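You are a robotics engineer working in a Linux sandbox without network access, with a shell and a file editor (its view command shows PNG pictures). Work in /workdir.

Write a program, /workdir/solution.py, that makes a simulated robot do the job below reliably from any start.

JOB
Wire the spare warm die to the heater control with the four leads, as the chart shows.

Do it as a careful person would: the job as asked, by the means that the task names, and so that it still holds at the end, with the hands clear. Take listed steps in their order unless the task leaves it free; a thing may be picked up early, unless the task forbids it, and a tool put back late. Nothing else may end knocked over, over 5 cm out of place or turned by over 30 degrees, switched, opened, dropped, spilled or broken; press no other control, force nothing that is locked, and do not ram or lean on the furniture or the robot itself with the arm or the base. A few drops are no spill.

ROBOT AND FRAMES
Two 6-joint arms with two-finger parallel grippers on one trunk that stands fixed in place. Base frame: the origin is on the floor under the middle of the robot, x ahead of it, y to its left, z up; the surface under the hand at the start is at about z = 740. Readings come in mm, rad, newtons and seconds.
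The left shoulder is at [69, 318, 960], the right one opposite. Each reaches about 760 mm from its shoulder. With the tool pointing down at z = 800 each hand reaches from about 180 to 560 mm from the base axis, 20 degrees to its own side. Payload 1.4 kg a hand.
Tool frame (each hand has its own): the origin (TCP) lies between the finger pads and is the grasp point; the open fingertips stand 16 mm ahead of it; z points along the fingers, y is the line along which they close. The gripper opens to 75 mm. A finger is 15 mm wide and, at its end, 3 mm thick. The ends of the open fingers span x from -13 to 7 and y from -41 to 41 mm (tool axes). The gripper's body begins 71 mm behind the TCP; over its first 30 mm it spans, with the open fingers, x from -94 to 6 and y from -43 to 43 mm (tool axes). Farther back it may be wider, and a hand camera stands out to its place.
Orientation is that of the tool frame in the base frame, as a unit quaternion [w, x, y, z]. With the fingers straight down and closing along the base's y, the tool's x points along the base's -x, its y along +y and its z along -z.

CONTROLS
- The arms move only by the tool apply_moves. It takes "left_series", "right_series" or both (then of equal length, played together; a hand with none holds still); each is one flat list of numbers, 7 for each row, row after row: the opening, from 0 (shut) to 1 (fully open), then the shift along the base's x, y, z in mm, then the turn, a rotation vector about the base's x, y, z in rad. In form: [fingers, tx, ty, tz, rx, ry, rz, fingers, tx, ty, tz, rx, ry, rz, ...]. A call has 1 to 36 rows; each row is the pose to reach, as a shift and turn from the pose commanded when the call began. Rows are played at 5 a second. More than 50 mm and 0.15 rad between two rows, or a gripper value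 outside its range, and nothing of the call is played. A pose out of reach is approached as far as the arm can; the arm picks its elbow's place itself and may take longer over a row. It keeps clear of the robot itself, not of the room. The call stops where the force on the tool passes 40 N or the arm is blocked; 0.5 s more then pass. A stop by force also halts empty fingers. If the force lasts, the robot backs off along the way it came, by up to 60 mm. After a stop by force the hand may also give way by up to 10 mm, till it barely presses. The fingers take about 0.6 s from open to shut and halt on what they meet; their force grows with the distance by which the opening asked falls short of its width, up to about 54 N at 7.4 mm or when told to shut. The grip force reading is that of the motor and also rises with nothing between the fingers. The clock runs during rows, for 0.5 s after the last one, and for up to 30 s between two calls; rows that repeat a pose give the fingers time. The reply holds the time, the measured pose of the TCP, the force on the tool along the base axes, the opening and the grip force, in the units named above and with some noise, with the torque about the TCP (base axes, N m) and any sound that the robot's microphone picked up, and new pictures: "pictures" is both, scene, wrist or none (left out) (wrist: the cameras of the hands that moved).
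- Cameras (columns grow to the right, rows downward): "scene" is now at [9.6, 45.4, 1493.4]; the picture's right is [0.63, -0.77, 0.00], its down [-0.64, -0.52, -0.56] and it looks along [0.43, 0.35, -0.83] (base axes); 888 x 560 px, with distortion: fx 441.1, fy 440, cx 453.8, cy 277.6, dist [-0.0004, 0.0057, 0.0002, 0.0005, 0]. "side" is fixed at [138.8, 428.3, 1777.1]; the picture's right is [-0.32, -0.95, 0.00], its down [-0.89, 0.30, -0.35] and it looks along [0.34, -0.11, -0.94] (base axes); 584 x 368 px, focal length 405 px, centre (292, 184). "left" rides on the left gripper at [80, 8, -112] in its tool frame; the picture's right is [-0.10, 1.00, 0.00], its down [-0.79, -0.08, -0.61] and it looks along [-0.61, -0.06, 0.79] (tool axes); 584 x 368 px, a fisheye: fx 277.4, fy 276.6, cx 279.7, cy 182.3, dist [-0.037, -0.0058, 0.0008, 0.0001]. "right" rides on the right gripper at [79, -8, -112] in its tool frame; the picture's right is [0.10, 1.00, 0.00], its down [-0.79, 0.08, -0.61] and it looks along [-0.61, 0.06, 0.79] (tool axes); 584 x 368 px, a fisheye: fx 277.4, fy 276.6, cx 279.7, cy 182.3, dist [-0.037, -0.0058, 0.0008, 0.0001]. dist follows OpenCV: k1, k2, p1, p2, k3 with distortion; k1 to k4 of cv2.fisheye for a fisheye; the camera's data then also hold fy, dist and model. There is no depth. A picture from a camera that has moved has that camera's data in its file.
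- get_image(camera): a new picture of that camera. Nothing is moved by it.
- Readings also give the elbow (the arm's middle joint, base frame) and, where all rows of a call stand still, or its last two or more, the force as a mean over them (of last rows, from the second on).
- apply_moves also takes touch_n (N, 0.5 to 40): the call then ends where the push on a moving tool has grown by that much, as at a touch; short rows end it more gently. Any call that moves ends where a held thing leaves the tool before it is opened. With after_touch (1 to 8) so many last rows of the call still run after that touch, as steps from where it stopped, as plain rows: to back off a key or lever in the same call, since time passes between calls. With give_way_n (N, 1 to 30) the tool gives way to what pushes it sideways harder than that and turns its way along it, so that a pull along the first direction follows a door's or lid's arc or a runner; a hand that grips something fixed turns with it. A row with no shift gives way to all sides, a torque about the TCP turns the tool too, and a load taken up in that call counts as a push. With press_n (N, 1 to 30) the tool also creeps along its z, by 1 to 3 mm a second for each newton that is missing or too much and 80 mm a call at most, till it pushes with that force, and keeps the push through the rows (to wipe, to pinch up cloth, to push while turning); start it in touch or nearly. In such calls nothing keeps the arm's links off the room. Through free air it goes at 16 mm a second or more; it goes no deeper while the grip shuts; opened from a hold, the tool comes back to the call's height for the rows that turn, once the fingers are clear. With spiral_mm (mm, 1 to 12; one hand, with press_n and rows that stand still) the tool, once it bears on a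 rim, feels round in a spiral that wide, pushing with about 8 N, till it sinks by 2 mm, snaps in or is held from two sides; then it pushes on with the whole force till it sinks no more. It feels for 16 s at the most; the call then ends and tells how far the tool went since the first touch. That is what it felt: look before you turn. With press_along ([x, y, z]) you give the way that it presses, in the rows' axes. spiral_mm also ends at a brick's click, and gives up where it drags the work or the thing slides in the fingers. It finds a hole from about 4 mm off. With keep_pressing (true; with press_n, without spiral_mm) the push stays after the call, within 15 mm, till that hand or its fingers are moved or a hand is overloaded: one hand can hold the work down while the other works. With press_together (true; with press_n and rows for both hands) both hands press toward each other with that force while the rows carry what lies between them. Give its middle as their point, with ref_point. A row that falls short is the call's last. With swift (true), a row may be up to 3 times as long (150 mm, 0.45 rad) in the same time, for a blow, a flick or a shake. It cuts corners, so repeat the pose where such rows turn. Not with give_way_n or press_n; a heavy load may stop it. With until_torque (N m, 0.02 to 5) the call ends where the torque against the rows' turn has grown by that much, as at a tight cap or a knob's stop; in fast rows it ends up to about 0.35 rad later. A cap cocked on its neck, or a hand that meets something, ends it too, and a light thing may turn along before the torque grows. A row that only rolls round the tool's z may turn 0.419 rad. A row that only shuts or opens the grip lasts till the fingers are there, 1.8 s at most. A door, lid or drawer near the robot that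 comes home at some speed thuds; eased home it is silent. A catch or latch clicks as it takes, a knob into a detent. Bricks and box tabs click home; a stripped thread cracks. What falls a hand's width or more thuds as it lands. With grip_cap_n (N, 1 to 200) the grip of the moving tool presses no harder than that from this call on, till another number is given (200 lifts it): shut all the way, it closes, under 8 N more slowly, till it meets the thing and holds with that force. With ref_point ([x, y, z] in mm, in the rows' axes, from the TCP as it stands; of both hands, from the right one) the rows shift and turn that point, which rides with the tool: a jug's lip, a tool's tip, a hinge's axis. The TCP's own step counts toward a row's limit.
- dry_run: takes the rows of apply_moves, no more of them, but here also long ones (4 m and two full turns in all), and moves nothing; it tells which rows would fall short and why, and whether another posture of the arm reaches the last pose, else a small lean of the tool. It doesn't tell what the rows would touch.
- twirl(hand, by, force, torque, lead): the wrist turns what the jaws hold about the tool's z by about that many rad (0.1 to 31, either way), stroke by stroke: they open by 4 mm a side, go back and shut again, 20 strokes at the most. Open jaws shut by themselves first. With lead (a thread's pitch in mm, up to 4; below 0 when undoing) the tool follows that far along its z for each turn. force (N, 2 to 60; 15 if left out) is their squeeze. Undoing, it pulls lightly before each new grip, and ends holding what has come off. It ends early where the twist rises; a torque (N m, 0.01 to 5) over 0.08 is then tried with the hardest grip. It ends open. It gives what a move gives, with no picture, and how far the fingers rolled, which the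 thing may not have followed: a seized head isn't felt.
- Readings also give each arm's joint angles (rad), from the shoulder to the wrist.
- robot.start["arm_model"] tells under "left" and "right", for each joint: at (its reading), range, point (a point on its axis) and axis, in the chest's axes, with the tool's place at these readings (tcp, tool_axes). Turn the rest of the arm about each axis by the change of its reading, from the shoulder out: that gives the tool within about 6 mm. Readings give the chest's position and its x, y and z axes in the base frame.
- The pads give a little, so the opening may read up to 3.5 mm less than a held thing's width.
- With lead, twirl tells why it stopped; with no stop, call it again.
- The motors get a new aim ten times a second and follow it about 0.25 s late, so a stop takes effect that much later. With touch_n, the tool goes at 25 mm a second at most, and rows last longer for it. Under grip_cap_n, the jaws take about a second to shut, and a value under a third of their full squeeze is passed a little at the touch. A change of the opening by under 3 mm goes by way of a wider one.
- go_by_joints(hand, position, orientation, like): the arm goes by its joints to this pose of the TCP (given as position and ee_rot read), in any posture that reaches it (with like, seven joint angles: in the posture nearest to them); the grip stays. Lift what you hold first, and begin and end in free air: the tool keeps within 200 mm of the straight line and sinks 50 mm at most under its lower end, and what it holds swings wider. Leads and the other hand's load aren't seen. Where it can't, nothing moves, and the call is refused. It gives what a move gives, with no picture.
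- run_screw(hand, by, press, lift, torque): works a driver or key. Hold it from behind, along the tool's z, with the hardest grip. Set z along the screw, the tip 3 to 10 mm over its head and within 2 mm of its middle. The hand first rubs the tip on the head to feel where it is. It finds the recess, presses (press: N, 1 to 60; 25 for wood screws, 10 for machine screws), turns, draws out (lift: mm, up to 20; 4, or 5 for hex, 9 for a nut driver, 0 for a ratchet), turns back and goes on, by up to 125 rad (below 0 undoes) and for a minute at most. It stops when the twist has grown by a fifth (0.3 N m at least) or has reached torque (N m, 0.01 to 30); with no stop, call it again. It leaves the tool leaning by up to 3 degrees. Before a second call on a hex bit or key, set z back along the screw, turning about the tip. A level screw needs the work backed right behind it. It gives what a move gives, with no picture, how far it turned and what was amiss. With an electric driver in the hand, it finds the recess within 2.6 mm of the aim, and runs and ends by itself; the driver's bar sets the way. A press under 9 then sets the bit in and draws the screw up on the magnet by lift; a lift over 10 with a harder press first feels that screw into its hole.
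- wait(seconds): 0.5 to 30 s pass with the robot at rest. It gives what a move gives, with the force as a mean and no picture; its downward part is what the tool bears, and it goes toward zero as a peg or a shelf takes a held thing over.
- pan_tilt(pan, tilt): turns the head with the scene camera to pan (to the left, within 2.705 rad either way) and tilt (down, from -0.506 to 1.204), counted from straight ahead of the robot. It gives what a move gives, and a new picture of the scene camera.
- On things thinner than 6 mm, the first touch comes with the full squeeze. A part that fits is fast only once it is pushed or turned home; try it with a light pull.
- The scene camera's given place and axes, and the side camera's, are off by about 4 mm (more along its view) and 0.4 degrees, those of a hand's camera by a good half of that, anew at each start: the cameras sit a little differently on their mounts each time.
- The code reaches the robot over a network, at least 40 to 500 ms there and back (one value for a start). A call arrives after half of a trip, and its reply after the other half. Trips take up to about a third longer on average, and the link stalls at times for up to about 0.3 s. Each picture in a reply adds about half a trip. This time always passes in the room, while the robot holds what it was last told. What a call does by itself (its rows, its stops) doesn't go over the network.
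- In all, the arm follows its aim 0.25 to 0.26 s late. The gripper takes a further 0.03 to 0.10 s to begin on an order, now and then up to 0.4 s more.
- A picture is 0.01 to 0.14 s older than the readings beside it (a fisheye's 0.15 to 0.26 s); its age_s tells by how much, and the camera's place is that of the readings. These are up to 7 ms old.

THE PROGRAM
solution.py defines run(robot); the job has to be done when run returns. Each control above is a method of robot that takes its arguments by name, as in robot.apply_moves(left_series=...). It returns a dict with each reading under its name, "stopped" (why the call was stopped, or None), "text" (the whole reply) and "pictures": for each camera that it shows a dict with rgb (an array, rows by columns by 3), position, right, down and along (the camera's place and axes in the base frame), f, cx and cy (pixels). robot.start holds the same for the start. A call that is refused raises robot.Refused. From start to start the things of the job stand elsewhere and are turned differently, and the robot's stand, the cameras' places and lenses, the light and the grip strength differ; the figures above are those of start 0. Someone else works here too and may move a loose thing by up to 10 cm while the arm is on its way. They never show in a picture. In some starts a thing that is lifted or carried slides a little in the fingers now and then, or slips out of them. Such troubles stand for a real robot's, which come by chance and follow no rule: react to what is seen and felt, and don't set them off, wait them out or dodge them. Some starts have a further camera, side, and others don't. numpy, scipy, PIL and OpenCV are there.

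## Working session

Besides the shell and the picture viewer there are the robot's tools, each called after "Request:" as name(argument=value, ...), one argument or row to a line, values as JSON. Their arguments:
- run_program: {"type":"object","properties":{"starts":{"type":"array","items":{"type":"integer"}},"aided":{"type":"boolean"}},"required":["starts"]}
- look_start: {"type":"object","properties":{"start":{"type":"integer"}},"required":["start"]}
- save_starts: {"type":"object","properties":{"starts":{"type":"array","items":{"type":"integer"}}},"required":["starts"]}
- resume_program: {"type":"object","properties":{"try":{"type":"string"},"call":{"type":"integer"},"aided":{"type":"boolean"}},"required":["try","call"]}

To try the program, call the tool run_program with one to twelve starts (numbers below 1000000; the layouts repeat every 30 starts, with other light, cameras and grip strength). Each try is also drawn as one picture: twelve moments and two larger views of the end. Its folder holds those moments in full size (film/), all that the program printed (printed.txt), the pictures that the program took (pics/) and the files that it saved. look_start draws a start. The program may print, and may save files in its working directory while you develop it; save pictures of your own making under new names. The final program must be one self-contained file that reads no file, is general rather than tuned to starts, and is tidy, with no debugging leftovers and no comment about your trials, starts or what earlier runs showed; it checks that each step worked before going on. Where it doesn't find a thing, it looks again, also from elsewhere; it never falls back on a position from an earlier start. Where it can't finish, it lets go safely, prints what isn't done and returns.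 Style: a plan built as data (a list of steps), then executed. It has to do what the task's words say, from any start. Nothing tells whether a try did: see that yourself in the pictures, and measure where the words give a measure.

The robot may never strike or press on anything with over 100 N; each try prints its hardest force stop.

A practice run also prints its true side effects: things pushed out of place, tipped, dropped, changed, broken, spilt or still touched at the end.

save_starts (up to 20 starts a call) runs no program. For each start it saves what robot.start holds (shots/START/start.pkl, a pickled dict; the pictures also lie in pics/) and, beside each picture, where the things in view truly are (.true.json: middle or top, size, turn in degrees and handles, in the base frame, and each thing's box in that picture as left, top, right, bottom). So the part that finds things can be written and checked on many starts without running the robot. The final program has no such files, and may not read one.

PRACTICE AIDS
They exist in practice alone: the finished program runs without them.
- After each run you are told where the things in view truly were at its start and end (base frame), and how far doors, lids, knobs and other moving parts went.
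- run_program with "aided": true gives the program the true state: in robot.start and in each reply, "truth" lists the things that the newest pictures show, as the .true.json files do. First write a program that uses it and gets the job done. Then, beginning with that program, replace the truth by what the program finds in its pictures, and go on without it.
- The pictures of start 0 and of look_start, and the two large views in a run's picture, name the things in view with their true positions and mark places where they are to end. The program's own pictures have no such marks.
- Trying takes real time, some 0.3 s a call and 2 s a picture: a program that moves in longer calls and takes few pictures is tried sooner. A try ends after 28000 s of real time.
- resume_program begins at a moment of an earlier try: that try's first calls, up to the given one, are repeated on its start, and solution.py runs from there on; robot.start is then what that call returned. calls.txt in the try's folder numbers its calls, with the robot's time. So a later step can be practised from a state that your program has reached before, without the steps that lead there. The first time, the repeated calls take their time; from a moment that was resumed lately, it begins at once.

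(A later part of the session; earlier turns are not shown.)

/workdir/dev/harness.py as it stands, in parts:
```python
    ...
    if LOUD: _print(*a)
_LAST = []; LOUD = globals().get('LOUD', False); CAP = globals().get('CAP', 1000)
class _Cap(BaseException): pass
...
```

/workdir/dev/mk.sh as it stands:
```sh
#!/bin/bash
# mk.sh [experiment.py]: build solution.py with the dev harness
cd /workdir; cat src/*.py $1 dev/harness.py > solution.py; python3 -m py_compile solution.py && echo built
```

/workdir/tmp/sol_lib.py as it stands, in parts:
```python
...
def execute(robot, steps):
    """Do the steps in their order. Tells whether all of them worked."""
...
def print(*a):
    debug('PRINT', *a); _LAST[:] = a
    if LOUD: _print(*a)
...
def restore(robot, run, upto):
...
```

```bash
cd /workdir; cat src/b_fronts.py src/c_plugs.py src/d_tchart.py src/e_kin.py
```

```text
# ---------------------------------------------------------------- the box fronts

# Letters as strokes about their middle, at the size of the socket labels.
GLYPHS = {
    "H": [[(-5.3, -7.1), (-5.3, 7.1)], [(5.3, -7.1), (5.3, 7.1)], [(-5.3, 0.2), (5.3, 0.2)]],
    "T": [[(-6, 7), (6, 7)], [(0, 7), (0, -7.1)]],
    "1": [[(-4.6, 4.2), (0, 7.1), (0.4, -7.1)], [(-4.5, -7.1), (4.8, -7.1)]],
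    "2": [[(-4.4, 4.5), (-3, 6.5), (-0.3, 7.2), (2.4, 6.3), (3.6, 3.9), (2.5, 1.2), (-3, -3.8), (-4.5, -6.9), (4.2, -6.9)]],
    "A": [[(-6.6, -7.1), (-0.8, 7.1), (0.6, 7.1), (6.4, -7.1)], [(-4.3, -2.9), (4.3, -2.9)]],
    "B": [[(-5.9, 0.3), (1.5, 0.3), (4.2, 1.4), (5.3, 3.9), (4.5, 6.1), (2, 7.1), (-5.9, 7.1), (-5.9, -7.2), (2, -7.2),
           (5, -6.1), (6.2, -3.3), (4.9, -0.8), (1.5, 0.3)]],
    "C": [[(6.1, 4.1), (4, 6.5), (0.5, 7.3), (-3.5, 6.1), (-5.7, 3.1), (-6.2, 0), (-5.7, -3.3), (-3.5, -6.4), (0.5, -7.5),
           (4, -6.7), (6.4, -4.2)]],
    "D": [[(-6, -7.2), (-6, 7.1), (0, 7.1), (3.8, 5.7), (5.9, 2.9), (6.4, 0), (5.8, -3.3), (3.6, -6.1), (0, -7.2), (-6, -7.2)]],
}
LABEL_HEIGHT = SOCKET_HEIGHT + 22.8
FINE = 2  # pixels per mm in straightened pictures


def letters(text):
    """Each letter of a label with its place to the right of the label's middle."""
    return zip(text, (0,) if len(text) == 1 else (-6.85, 8.2 if text == "T1" else 9.0))


def grid(half_width, half_height, scale):
    """Offsets to the right and upward of the pixels of a patch."""
    nx, ny = round(half_width * scale), round(half_height * scale)
    return np.meshgrid(np.arange(-nx, nx + 1) / scale, np.arange(ny, -ny - 1, -1) / scale)


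def ink(text, right, up):
    distance = np.full(right.shape, np.inf)
    for letter, offset in letters(text):
        for stroke in GLYPHS[letter]:
            for (ax, ay), (bx, by) in zip(stroke, stroke[1:]):
                dx, dy, px, py = bx - ax, by - ay, right - offset - ax, up - ay
                along = np.clip((px * dx + py * dy) / (dx * dx + dy * dy), 0, 1)
                distance = np.minimum(distance, np.hypot(px - along * dx, py - along * dy))
    return ramp(distance, 1.8, 1.2)


def front_marks():
    """The landmarks on the fronts: their places in the rig's frame and their looks."""
    marks = []

    def add(y, z, look):
        marks.append((np.array([0, y, z]), blur(look.astype(np.float32), 0.7 * FINE)))

    for name, y in SOCKETS.items():
        on_die = len(name) == 1
        radius = np.hypot(*grid(*((12.5, 12.5) if on_die else (8, 8)), FINE))
        add(y, SOCKET_HEIGHT, ramp(radius, 3.5, 4) - (0.75 * ramp(radius, 10.2, 10.7) if on_die else 0))
        for letter, offset in letters(name):
            look = ink(letter, *grid(11 if on_die else 7.5, 10.5, FINE))
            add(y - offset, LABEL_HEIGHT, look if on_die else -look)
    right, up = grid(8, 9.5, FINE)
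    for side, y in ((1, SOCKETS["T2"] + 29.6), (-1, SOCKETS["T2"] - 22.0)):
        add(y, SOCKET_HEIGHT + 43.1, -ramp(side * right, -0.25, 0.25) * ramp(np.abs(up), 7.25, 6.75))
    return marks


MARKS = front_marks()


def mark_scores(view, camera, rig, reach):
    """For each landmark, how well it matches at each shift within reach of its expected place."""
    scores = []
    for place, look in MARKS:
        right, up = grid(look.shape[1] // 2 / FINE + reach, look.shape[0] // 2 / FINE + reach, FINE)
        pixels = view.project(carry(rig, place - right[..., None] * Y + up[..., None] * Z), camera)
        scores.append(likeness(sample(view.grey, pixels), look, 1.5))
    return scores


def peak(score):
    """The best value of a score map and its offset from the middle in pixels (right, up); None on the rim."""
    row, col = np.unravel_index(score.argmax(), score.shape)
    if row in (0, score.shape[0] - 1) or col in (0, score.shape[1] - 1):
        return 0.0, None
    fine = [(line[0] - line[2]) / (2 * (line[0] - 2 * line[1] + line[2]) - 1e-9)
            for line in (score[row, col - 1:col + 2], score[row - 1:row + 2, col])]
    return score[row, col], np.array([col + fine[0] - score.shape[1] // 2, score.shape[0] // 2 - row - fine[1]])


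def match_fronts(view, rig, pivot, spread, reach):
    """The camera's pose fitted to the landmarks, and the matches (points, pixels); None if too few.

    The pose may differ from view.pose by a shift and a turn about pivot, of about spread (mm, rad).
    """

    def camera_at(step):
        return pose(pivot) @ small_pose(step) @ pose(-pivot) @ view.pose

    camera = view.pose
    if reach > 5:
        best = 0
        for roll in (0, -3 * DEG, 3 * DEG):
            trial = camera_at(np.r_[0, 0, 0, rig[:3, 0] * roll])
            votes = sum(cv2.dilate(ramp(score, 0.55, 0.9), np.ones((9, 9))) for score in mark_scores(view, trial, rig, reach))
            value, offset = peak(blur(votes, 3))
            if value > best:
                best, camera = value, shifted(trial, rig[:3, :3] @ (Y * offset[0] - Z * offset[1]) / FINE)
    start = np.r_[carry(camera @ inverse(view.pose), pivot) - pivot, turn_vector(camera @ inverse(view.pose))]
    for window, slack in ((5, 2.0), (4, 0.7), (2.5, 0.3)):
        points, pixels = [], []
        for (place, _), score in zip(MARKS, mark_scores(view, camera, rig, window)):
            value, offset = peak(score)
            if value > 0.72:
                points.append(carry(rig, place))
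                pixels.append(view.project(carry(rig, place - (Y * offset[0] - Z * offset[1]) / FINE), camera))
        if len(points) < 4:
            return None
        points, pixels = np.array(points), np.array(pixels)
        start = robust_fit(lambda step: (view.project(points, camera_at(step)) - pixels).ravel() / slack, np.repeat(spread, 3), start)
        camera = camera_at(start)
    good = np.linalg.norm(view.project(points, camera) - pixels, axis=1) < 0.9
    return (camera, points[good], pixels[good]) if good.sum() >= 4 else None


# ---------------------------------------------------------------- plugs

CORNERS = np.array(list(itertools.product((-1, 1), repeat=3))) * (BODY - ROUNDING)
EDGE_INSET = 0.4  # pixels by which the colour ends inside the outline


def outline_edges(view, tint, plug, reach):
    """Points round the plug's outline: place in the plug, outward normal, pixel of the colour's edge."""
    corners = view.project(carry(plug, CORNERS))
    scale = view.focal[0] / np.linalg.norm(plug[:3, 3] - view.pose[:3, 3])
    hull = cv2.convexHull(corners.astype(np.float32), returnPoints=False).ravel()
    boot = view.project(carry(plug, np.outer(-BODY[0] - np.linspace(0, BOOT + 12, 12), X)))
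    steps = np.arange(-reach - 2.5, reach + 2.51, 0.5)
    found, least = [], np.clip(sample(tint, [(corners + corners.mean(axis=0)) / 2]).max() / 4, 3.5, 8)
    for a, b in zip(hull, np.roll(hull, -1)):
        side = corners[b] - corners[a]
        length = np.linalg.norm(side)
        normal = np.array([side[1], -side[0]]) / max(length, 1e-6)
        normal *= np.sign(normal @ (corners[a] - corners.mean(axis=0)))
        count = int(length / 2)
        for share in (np.arange(count) + 0.5) / max(count, 1):
            rim = corners[a] + share * side + normal * ROUNDING * scale
            if np.linalg.norm(boot - rim, axis=1).min() < 4.2 * scale:
                continue
            line = sample(tint, (rim + steps[:, None] * normal)[None])[0]
            inside, outside = line[:-10], line[10:]
            fall = (line[3:-7] - line[7:-3]) * (outside < 0.5 * inside) * (inside > least)
            best = np.argmax(fall * np.exp(-0.5 * (steps[5:-5] / reach) ** 2))
            if fall[best] > 0.375 * least:
                slope = np.maximum(-np.diff(line[best + 1:best + 10]), 0) ** 2
                edge = slope @ (steps[best + 1:best + 9] + 0.25) / slope.sum()
                found.append((CORNERS[a] + share * (CORNERS[b] - CORNERS[a]), normal, rim + edge * normal))
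            else:
                found.append(None)
    seen = [item for item in found if item]
    return [np.array(column) for column in zip(*seen)], len(found)


def fit_plug(view, colour, guess, spread, reaches=(5, 3, 2, 1.5), body=np.eye(4)):
    """The plug's pose fitted to its outline, and the share of the outline that agrees.

    spread tells how far guess may be off: along and about the plug's own axes. body tells how the body is turned against these.
    """
    tint, step, share = view.tint(colour), np.zeros(6), 0.0
    for reach in reaches:
        edges, total = outline_edges(view, tint, guess @ small_pose(step) @ body, reach)
        if not edges or len(edges[0]) < 6:
            return guess, 0.0
        places, normals, pixels = edges

        def misses(change):
            points = carry(guess @ small_pose(change) @ body, places)
            rounding = ROUNDING * view.focal[0] / np.linalg.norm(points - view.pose[:3, 3], axis=1)
            return ((pixels - view.project(points)) * normals).sum(axis=1) - rounding + EDGE_INSET

        step = robust_fit(lambda change: misses(change) / (0.35 * reach), spread, step)
        share = (np.abs(misses(step)) < 1.0).sum() / total
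    return guess @ small_pose(step), share


def pin_covered(view, colour, plug):
    """Whether the cable of another lead lies across the pin of a held plug."""
    pixels = view.project(carry(plug, [[(BODY[0] + run, aside, 4) for aside in (-2, 0, 2)] for run in np.arange(3, PIN[colour] + 3)]))
    return max(sample(blur(view.paint(other), 1), pixels).mean(axis=1).max() for other in PIN if other != colour) > 0.5


# Points round a plug, seen from above, with their outward normals.
RIM = np.array([(x, y * 7, 0, 0, y, 0) for x in (-10, -5, 0, 5, 10) for y in (-1, 1)]
               + [(x * 14, y, 0, x, 0, 0) for x in (-1, 1) for y in (-4.5, -3.5, 3.5, 4.5)], float)
STUBS = np.array([[(-26 - run * np.cos(bend), run * np.sin(bend), -1 - run / 8) for run in (5, 10, 15, 20)]
                  for bend in np.linspace(-0.6, 0.6, 7)])


def search_plug(view, colour, centre, reach, yaws):
    """The best fitting pose of a level plug near centre, and its score (good from 0.7)."""
    paint = view.paint(colour)

    def best_of(centre, offsets, yaws):
        places = centre + np.array([(x, y, 0) for x in offsets for y in offsets])
        best = -np.inf, None
        for yaw in yaws:
            def painted(points):
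                return sample(paint, view.project(places[:, None] + points.reshape(-1, 3) @ about(Z, yaw).T))

            sight = about(Z, -yaw) @ (centre - view.pose[:3, 3])
            upward = np.outer(np.sign(RIM[:, 3:] @ sight), Z)
            inside = painted(RIM[:, :3] - 2.5 * RIM[:, 3:] + 4.5 * upward)
            outside = painted(RIM[:, :3] + 2.5 * RIM[:, 3:] + 8.5 * upward)
            behind, ahead = (painted(STUBS * (way, 1, 1)).reshape(len(places), len(STUBS), -1).mean(axis=2).max(axis=1) for way in (1, -1))
            scores = (inside - outside).mean(axis=1) + 0.3 * (behind - ahead)
            if scores.max() > best[0]:
                best = scores.max(), flat_pose(*places[scores.argmax()], yaw)
        return best

    _, plug = best_of(centre, np.arange(-reach, reach + 1, 2.5), yaws)
    score, plug = best_of(plug[:3, 3], np.arange(-3, 3.1, 1), yaw_of(plug) + np.arange(-12, 13, 3) * DEG)
    return plug, score


# ---------------------------------------------------------------- the chart

BAR_LENGTH, ROW_PITCH, LABEL_OFFSET = 121.0, 32.0, 20.5  # in units in which its letters match the socket labels


def find_bar(view, colour):
    """The left and right end of this colour's bar on the chart, in pixels; None if there is none."""
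    count, labels, stats, _ = cv2.connectedComponentsWithStats((view.paint(colour) > 0.4).astype(np.uint8))
    best = 0, None
    for label in np.flatnonzero((stats[:, cv2.CC_STAT_AREA] > 100) & (stats[:, cv2.CC_STAT_AREA] < 2500)):
        pixels = np.argwhere(labels == label)[:, ::-1].astype(float)
        spreads, axes = np.linalg.eigh(np.cov(pixels.T))
        width, length = np.sqrt(12 * spreads)
        if 8 < length / width < 35 and len(pixels) > 0.8 * width * length and length > best[0]:
            along = axes[:, 1] * np.sign(axes[0, 1])
            best = length, pixels.mean(axis=0) + np.outer(np.percentile((pixels - pixels.mean(axis=0)) @ along, (0.5, 99.5)), along)
    return best[1]


def read_chart(view):
    """For each colour, its socket on the heater and on the die holder; None if the chart cannot be read."""
    bars = {colour: find_bar(view, colour) for colour in PIN}
    if any(ends is None for ends in bars.values()):
        return None
    colours = sorted(bars, key=lambda colour: bars[colour][:, 1].mean())
    places = np.array([(x, -row * ROW_PITCH) for row in range(len(colours)) for x in (0, BAR_LENGTH)])
    homography, _ = cv2.findHomography(places, np.vstack([bars[colour] for colour in colours]))
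    right, up = grid(12, 13, FINE)

    def score(name, x, row):
        values = []
        for letter, offset in letters(name):
            patch = sample(view.grey, cv2.perspectiveTransform(np.dstack([right + x + 0.85 * offset, up - row * ROW_PITCH]), homography))
            values.append(likeness(patch, -blur(ink(letter, *grid(8, 9.5, FINE)).astype(np.float32), 0.7 * FINE)).max())
        return np.mean(values)

    columns = []
    for side, x in ((1, -LABEL_OFFSET), (-1, BAR_LENGTH + LABEL_OFFSET)):
        names = [name for name, y in SOCKETS.items() if side * y > 0]
        scores = [{name: score(name, x, row) for name in names} for row in range(len(colours))]
        ranked = sorted((sum(row[name] for row, name in zip(scores, order)), order) for order in itertools.permutations(names))
        if ranked[-1][0] < 0.65 * len(names) or ranked[-1][0] - ranked[-2][0] < 0.12:
            return None
        columns.append(ranked[-1][1])
    return dict(zip(colours, zip(*columns)))


# ---------------------------------------------------------------- the arm's build

# Each link: the shift to its joint and that joint's axis. Then the shift to the TCP.
LINKS = [((0, 0, 0), Z), ((20, 0, 0), Y), ((0, 0, 264), Y), ((-60, 0, 245), Y), ((0, 0, 74), X), ((0, 0, 0), Z)]
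TOOL_OFFSET = np.array([44.0, 0.0, 166.3])
HAND_MIDDLE = np.array([-35.0, 0.0, -100.0])
CAMERA_PLACE, CAMERA_AXIS = np.array([80.0, 0.0, -112.0]), np.array([-0.61, 0.0, 0.79])
FINGER = np.array([(16, -4, 3), (4, -15, 7), (-8, -26, 11), (-20, -37, 15), (-33, -49, 20), (-47, -86, 25)])  # z, least x, thickness
FULL_OPENING = 75.0
JOINT_RANGES = np.array([(-2.55, 2.55), (-1.53, 2.05), (0.55, 3.05), (-1.53, 1.53), (-1.53, 1.53), (-2.05, 2.05)])
JOINT_STIFFNESS = np.array([80e3, 80e3, 80e3, 10e3, 10e3, 10e3])  # N mm per rad
JOINT_GIVE = np.array([0.75, 0.75, 0.9, 2.9, 2.9, 2.9]) * 1e-6  # rad per N mm that the readings do not show
HAND_WEIGHT = 20.0


def tool_pose(place, yaw, pitch, roll=0.0):
    """Fingers down, then leant to point along yaw by pitch, then rolled about that level direction."""
    return pose(place, about(Z, yaw) @ about(X, roll) @ about(Y, np.pi - pitch))


def chain(shoulder, joints):
    """The frames of the six joints and of the tool."""
    frames = [pose(shoulder)]
    for (shift, axis), angle in zip(LINKS, joints.T):
        frames.append(frames[-1] @ pose(shift, about(axis, angle)))
    return frames[1:] + [frames[-1] @ pose(TOOL_OFFSET)]


def solve_joints(shoulder, tool):
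    """The joint angles for a tool pose, with the elbow up; the arm is stretched if it falls short."""
    x, y, z = (carry(tool, -TOOL_OFFSET) - shoulder).T
    azimuth = np.arctan2(y, x)
    axes = about(Z, -azimuth) @ tool[..., :3, :3]
    lean = np.arctan2(axes[..., 0, 2], axes[..., 2, 2])
    out = np.hypot(x, y) - LINKS[1][0][0] - LINKS[4][0][2] * np.sin(lean)
    up = z - LINKS[4][0][2] * np.cos(lean)
    upper, (back, _, along) = LINKS[2][0][2], LINKS[3][0]
    fore = np.hypot(back, along)
    bend = np.arccos(np.clip((out * out + up * up - upper * upper - fore * fore) / (2 * upper * fore), -1, 1))
    bend = np.maximum(bend, JOINT_RANGES[2, 0] + np.arctan2(back, along))
    lift = np.arctan2(out, up) - np.arctan2(fore * np.sin(bend), upper + fore * np.cos(bend))
    elbow = bend - np.arctan2(back, along)
    tilt, spin = -np.arcsin(np.clip(axes[..., 1, 2], -1, 1)), np.arctan2(axes[..., 1, 0], axes[..., 1, 1])
    return np.stack([azimuth, lift, elbow, wrap(lean - lift - elbow), tilt, spin], axis=-1)


def joint_room(joints):
    return np.minimum(joints - JOINT_RANGES[:, 0], JOINT_RANGES[:, 1] - joints).min(axis=-1)


@functools.lru_cache(maxsize=None)
def hand_points(opening, fineness=1):
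    """Points on the skin of fingers, gripper and hand camera, in the tool's frame."""
    points, steps = [], np.linspace(0, len(FINGER) - 1, (len(FINGER) - 1) * fineness + 1)
    for z, front, thick in zip(*(np.interp(steps, range(len(FINGER)), column) for column in FINGER.T)):
        points += itertools.product(np.linspace(front, 6.5, 2 + int(-front / 30)), (-opening / 2 - thick, opening / 2 + thick), (z,))
    points += itertools.product(np.linspace(-94, 6, 4), (-43, 0, 43), (-71, -101))
    points += itertools.product((-84, -4), (-40, 40), (-140, -180, -220))
    points += itertools.product((70, 89, 108), (-23, 0, 23), (-103, -123, -143))
    return np.array(points, float)
```

```bash
cd /workdir; python3 dev/replan.py 038_start135 446:g 038_start144 492:r 492:o 492:g 492:b 038_start139 485:r 485:o 485:g 485:b 2>&1 | tail -5; grep -n "^\[44[0-9]\]\|^\[45[0-9]\]" runs/038_start135/debug.txt | grep -v "gap\|fits" | head -10
```

```text
290:[441] route risk 16.4
291:[446] survey {'red': (1, 46), 'orange': (1, 46), 'green': (0, 41), 'blue': (0, 41)}
297:[446]   MOVEPLUG orange [-254.  -96.   79.] -> [-170. -180.    4.] expect [-169. -180.   -1.] style 15 0 180  (0.09, 1.19, [1]) plugs [array([-254.,  -96.,   79.])]
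299:[449]      plug seen [-2.3 -6.9 -1.3] -1 1.3 0.86
301:[450]      plug seen [-3.   6.1  2.1] 0 1.3 0.88
302:[452]      down [1.1 1.6 1.7]
303:[453]      shut 12.9
```

View /workdir/tmp/a.png

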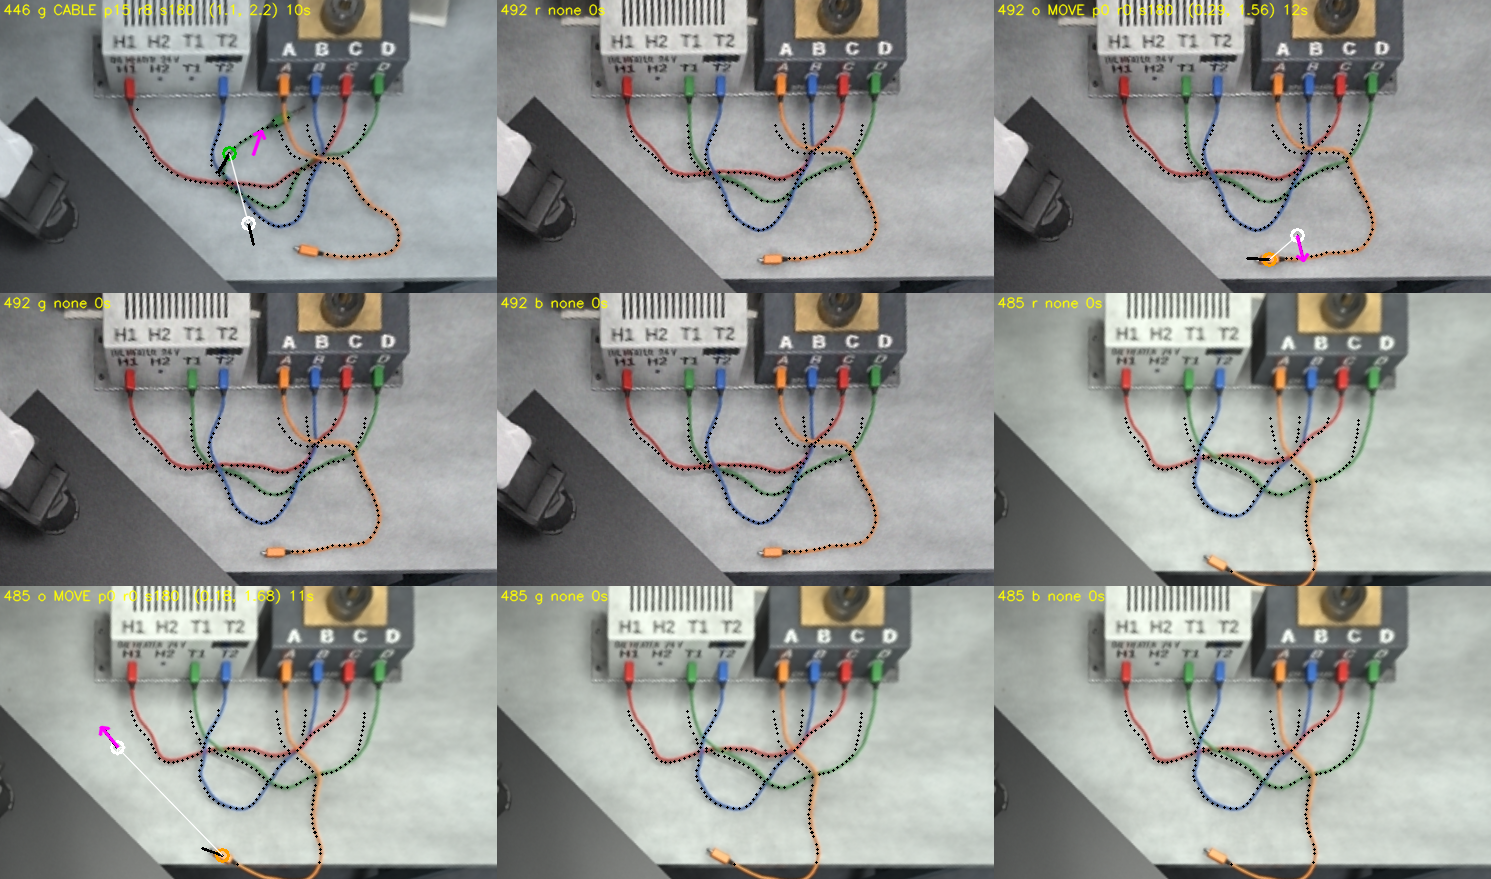

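```bash
cd /workdir; cat > dev/x6.py <<'EOF'
LOUD = False; CAP = 300
def run(robot):
    job = restore(robot, '038_start136', 471)
    execute(robot, [(c, job.connect, (c, d)) for d in (1.6, 3.2) for c in ("red", "blue", "green", "orange")] + [("let go", job.let_go, ()), ("take the hand away", job.park, ())])
    print(job.plan.seated, job.unsure)
EOF
dev/mk.sh dev/x6.py; sed -n '468,473p' runs/038_start136/calls.txt | cut -c1-150; grep "^\[47[0-2]\]" runs/038_start136/debug.txt | cut -c1-200
```

```text
built
468 870.9 s dry_run
469 875.7 s apply_moves
470 880.5 s apply_moves
471 881.8 s pan_tilt
472 883.0 s dry_run
473 887.8 s apply_moves
[471] survey {'red': (2, 46), 'orange': (1, 54), 'green': (0, 42), 'blue': (0, 26)}
[471] gap T1 0.4 0.1 1.24
[471] gap D 1.7 -5.0 1.25
[471] gap T2 0.2 -0.4 1.11
[471] gap B 1.0 -3.0 0.87
[471]   PLUG red [-112. -325.  -97.] -> C style 37 0 0  (0.1, 0.0)
[471] route risk 29.0
```

Request:
resume_program(
  try="038_start136",
  call=470,
  aided=true,
)

```text
start 136: the program ran to its end; ended at 1275 s after 216 calls; force stops 1, the hardest at 40 N; side effects: none; picture: runs/039_start136/film.png
truly, at the start (base frame, mm): red lead middle [460.0, 100.0, 743.0]; red plug middle [308.0, 285.0, 747.0], turned 167.0 degrees; red plug middle [614.0, -83.0, 747.0], turned -97.0 degrees; orange lead middle [298.0, 181.0, 743.0]; orange plug middle [179.0, 389.0, 747.0], turned 147.0 degrees; orange plug middle [418.0, -27.0, 747.0], turned -99.0 degrees; green lead middle [320.0, 340.0, 743.0]; green plug middle [207.0, 562.0, 747.0], turned -106.0 degrees; green plug middle [477.0, 141.0, 747.0], turned 155.0 degrees; blue lead middle [454.0, 200.0, 743.0]; blue plug middle [279.0, 382.0, 747.0], turned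 -49.0 degrees; blue plug middle [610.0, 8.0, 747.0], turned 144.0 degrees; wiring chart middle [629.0, 394.0, 903.0], turned -44.0 degrees; fuse carton middle [325.0, 792.0, 757.0], turned -39.0 degrees
truly, at the end (base frame, mm): red lead middle [363.0, 211.0, 772.0]; red plug middle [287.0, 385.0, 785.0], turned -44.0 degrees; red plug middle [521.0, 150.0, 785.0], turned 178.0 degrees; orange lead middle [296.0, 207.0, 761.0]; orange plug middle [320.0, 351.0, 785.0], turned 6.0 degrees; orange plug middle [453.0, 218.0, 784.0], turned -162.0 degrees; green lead middle [378.0, 174.0, 766.0]; green plug middle [361.0, 324.0, 785.0], turned 147.0 degrees; green plug middle [562.0, 124.0, 785.0], turned -21.0 degrees; blue lead middle [459.0, 173.0, 758.0]; blue plug middle [395.0, 291.0, 785.0], turned 135.0 degrees; blue plug middle [459.0, 91.0, 747.0], turned -121.0 degrees
{'A', 'H1', 'T1', 'D', 'C', 'H2', 'T2'} set() calls 216 cpu 21
```

```bash
cd /workdir; grep -v "gap\|fits\|seen\|push\|refit\|settle\|trail\|down\|shut\|approach" runs/039_start136/debug.txt | cut -c1-220; python3 dev/maps.py 039_start136 0 300 4
```

```text
[1] survey {'red': (2, 49), 'orange': (1, 53), 'green': (0, 43), 'blue': (0, 27)}
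[1] UNPLUG B
[17]    .. heard: pop
[29] survey {'red': (2, 45), 'orange': (1, 52), 'green': (0, 40), 'blue': (1, 41)}
[29]   PLUG red [-112. -325.  -97.] -> C style 37 0 0  (0.07, 0.0)
[29] route risk 32.5
[37]      held roll 0
[61]    .. heard: snap
[70] survey {'red': (1, 45), 'orange': (1, 51), 'green': (0, 41), 'blue': (1, 40)}
[70]   PLUG red [-93. 124.  26.] -> H1 style 37 0 0  (0.0, 0.0)
[77]      held roll 20
[93]    .. heard: snap
[102] survey {'red': (0, 45), 'orange': (1, 50), 'green': (0, 43), 'blue': (1, 32)}
[102]   CABLE blue [-140.  -26.  140.] -> [-150. -120.  140.] expect [-149. -148.  -52.] style 15 0 180  (1.24, 0.63, [43]) plugs [array([-139.,  -54.,  -52.])]
[121] survey {'red': (0, 41), 'orange': (1, 48), 'green': (0, 44), 'blue': (1, 35)}
[121] PRINT Could not blue: it is put off
[121]   PLUG orange [-218. -196. -103.] -> A style 37 0 0  (0.0, 0.0)
[129]      held roll 0
[153]    .. heard: snap
[162] survey {'red': (0, 42), 'orange': (0, 48), 'green': (0, 41), 'blue': (1, 31)}
[162]   CABLE orange [-140.  194.   49.] -> [-190. -120.   49.] expect [-174.  -21.   80.] style 15 -15 180  (1.43, 3.95, [101]) plugs []
[183] survey {'red': (0, 44), 'orange': (1, 51), 'green': (0, 41), 'blue': (1, 31)}
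[183]   PLUG orange [-153.  -19.   23.] -> H2 style 37 0 -12  (0.14, 0.0)
[190]      held roll 0
[207]    .. heard: snap
[216] survey {'red': (0, 41), 'orange': (0, 49), 'green': (0, 41), 'blue': (1, 32)}
[216] PRINT Could not blue: it is put off
[216] PRINT {'A', 'H1', 'T1', 'D', 'C', 'H2', 'T2'} set()
```

View /workdir/tmp/a.png

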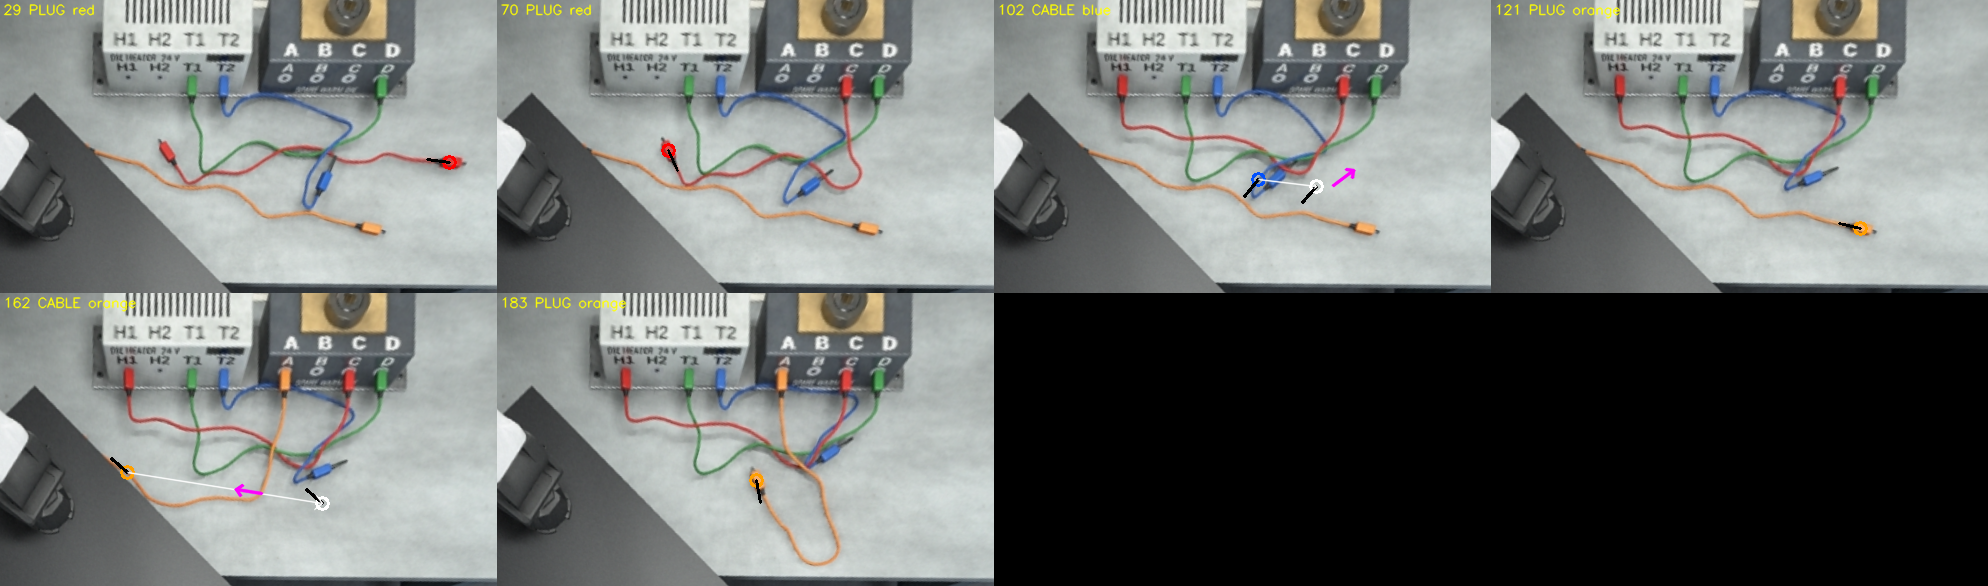

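```bash
cd /workdir; grep "stopped" runs/038_start136/debug.txt | cut -c1-200; grep "^\[53[0-6]\]" runs/038_start139/debug.txt | grep -v gap| cut -c1-200; cat > dev/x6.py <<'EOF'
LOUD = False; CAP = 300
def run(robot):
    job = restore(robot, '038_start139', 534)
    execute(robot, [(c, job.connect, (c, d)) for d in (1.6, 3.2, 9) for c in ("orange",)] + [("let go", job.let_go, ()), ("take the hand away", job.park, ())])
    print(job.plan.seated, job.unsure)
EOF
dev/mk.sh dev/x6.py
```

```text
[429]    !! stopped stopped in row 3 (left hand): the force on the tool passed its limit at 40 N (the readings are from after the stop); the commanded pose is now the measured one
[534] survey {'red': (0, 44), 'orange': (0, 31), 'green': (0, 44), 'blue': (0, 40)}
[534]   CABLE orange [-257.  -65.    6.] -> [-90. 150.   6.] expect [-262.  -31. -142.] style 15 0 0  (1.11, 3.92, [250]) plugs []
[534] route risk 25.3
built
```

Request:
resume_program(
  try="038_start139",
  call=533,
  aided=true,
)

```text
start 139: the program ran to its end; ended at 1403 s after 181 calls; force stops 0; side effects: none; picture: runs/040_start139/film.png
truly, at the start (base frame, mm): red lead middle [544.0, 41.0, 743.0]; red plug middle [367.0, 201.0, 747.0], turned 155.0 degrees; red plug middle [728.0, -111.0, 747.0], turned -57.0 degrees; orange lead middle [346.0, 50.0, 743.0]; orange plug middle [190.0, 232.0, 747.0], turned 158.0 degrees; orange plug middle [503.0, -131.0, 747.0], turned -88.0 degrees; green lead middle [507.0, 131.0, 745.0]; green plug middle [346.0, 317.0, 747.0], turned 118.0 degrees; green plug middle [649.0, -72.0, 747.0], turned -49.0 degrees; blue lead middle [406.0, 229.0, 743.0]; blue plug middle [221.0, 396.0, 747.0], turned 113.0 degrees; blue plug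 middle [589.0, 60.0, 747.0], turned -24.0 degrees; wiring chart middle [645.0, 397.0, 903.0], turned -51.0 degrees
truly, at the end (base frame, mm): red lead middle [409.0, 140.0, 761.0]; red plug middle [357.0, 314.0, 785.0], turned -71.0 degrees; red plug middle [592.0, 80.0, 785.0], turned 151.0 degrees; orange lead middle [379.0, 176.0, 776.0]; orange plug middle [391.0, 280.0, 786.0], turned -44.0 degrees; orange plug middle [523.0, 148.0, 785.0], turned 158.0 degrees; green lead middle [456.0, 66.0, 763.0]; green plug middle [431.0, 253.0, 785.0], turned -116.0 degrees; green plug middle [633.0, 53.0, 785.0], turned 135.0 degrees; blue lead middle [407.0, 95.0, 761.0]; blue plug middle [466.0, 220.0, 785.0], turned 174.0 degrees; blue plug middle [565.0, 121.0, 785.0], turned -97.0 degrees
{'H1', 'D', 'B', 'T1', 'H2', 'C', 'T2', 'A'} set() calls 181 cpu 22
```

```bash
cd /workdir; grep -v "gap\|fits\|seen\|push\|refit\|settle\|trail\|down\|shut\|approach" runs/040_start139/debug.txt | cut -c1-220; python3 dev/maps.py 040_start139 0 300 4
```

```text
[1] survey {'red': (0, 45), 'orange': (0, 31), 'green': (0, 47), 'blue': (0, 39)}
[1]   CABLE orange [-257.  -65.    6.] -> [-90. 150.   6.] expect [-262.  -31. -142.] style 15 0 0  (1.11, 3.89, [251]) plugs []
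[1] route risk 25.3
[24] survey {'red': (0, 41), 'orange': (0, 36), 'green': (0, 41), 'blue': (0, 42)}
[40]      REGRIP 4.0
[57] survey {'red': (0, 39), 'orange': (0, 33), 'green': (0, 42), 'blue': (0, 41)}
[57]   CABLE orange [-235.   64.  172.] -> [-110. -150. -143.] expect [-262.   35.  141.] style 0 0 180  (1.17, 5.31, [241]) plugs []
[74] route risk 27.5
[79] survey {'red': (0, 43), 'orange': (0, 34), 'green': (0, 43), 'blue': (0, 44)}
[79]   CABLE orange [-258. -103.   25.] -> [-90. 120.  70.] expect [-235.  -42. -139.] style 15 0 180  (1.02, 3.05, [219]) plugs []
[79] route risk 36.6
[108] survey {'red': (0, 44), 'orange': (1, 43), 'green': (0, 39), 'blue': (0, 39)}
[108]   MOVEPLUG orange [-187.   29.  147.] -> [-210.  -60. -108.] expect [-210.  -61. -108.] style 15 0 25  (1.27, 1.76, [1]) plugs [array([-187.,   29.,  147.])]
[127] route risk 18.3
[131] survey {'red': (0, 39), 'orange': (1, 49), 'green': (0, 41), 'blue': (0, 37)}
[131]   PLUG orange [-207.  -51. -120.] -> H2 style 37 0 0  (0.0, 0.0)
[139]      held roll 0
[165]      REGRIP 4.0
[172]    .. heard: snap
[181] survey {'red': (0, 43), 'orange': (0, 39), 'green': (0, 42), 'blue': (0, 39)}
[181] PRINT {'H1', 'D', 'B', 'T1', 'H2', 'C', 'T2', 'A'} set()
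```

View /workdir/tmp/a.png

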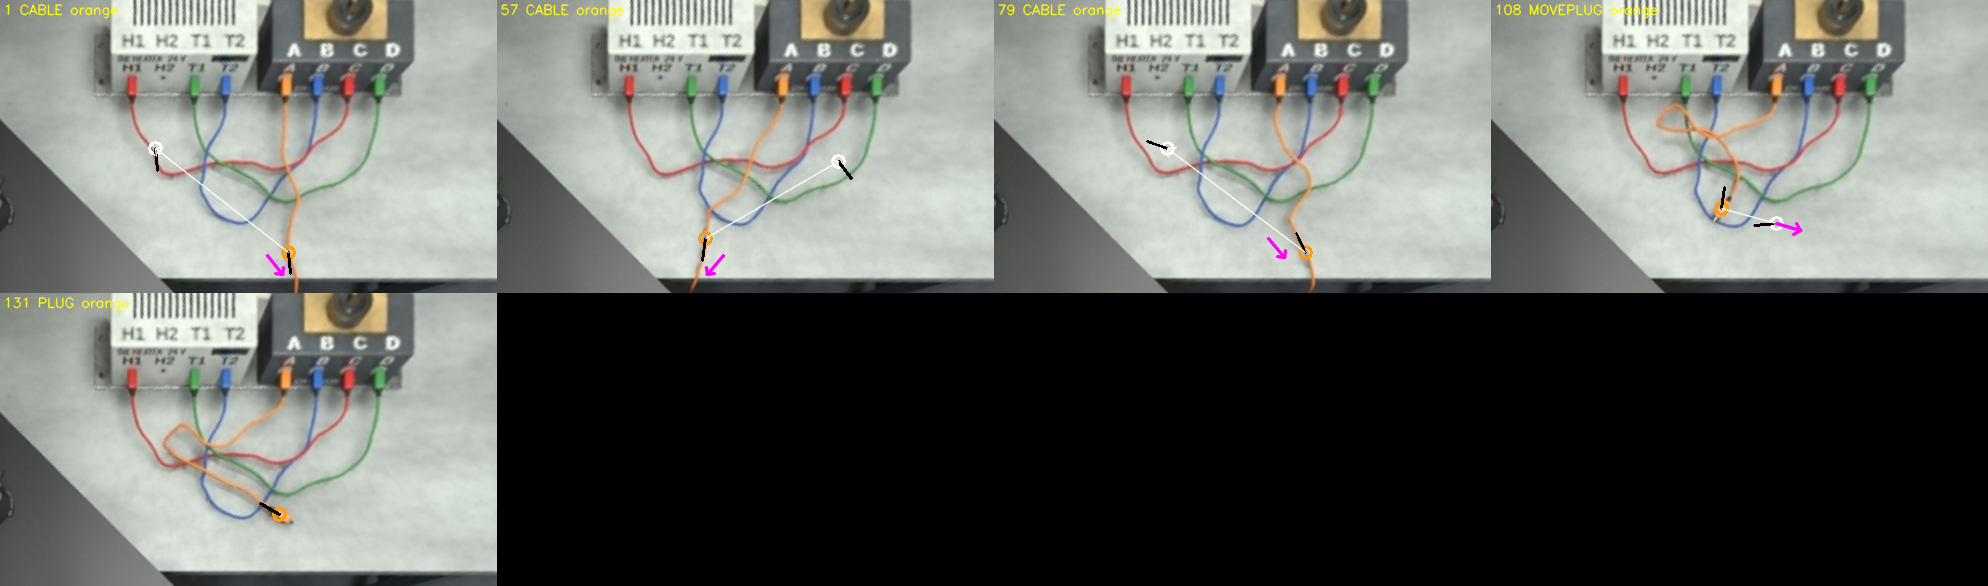

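```bash
cd /workdir; rm -rf tmp/src_v7; cp -r src tmp/src_v7; sed -i "s/CAP = globals().get('CAP', 1000)/CAP = globals().get('CAP', 1400)/" dev/harness.py; dev/mk.sh; df -h /workdir | tail -1; du -sh runs
```

```text
built
/dev/vda        252G   13G   69G  16% /
8.9G	runs
```

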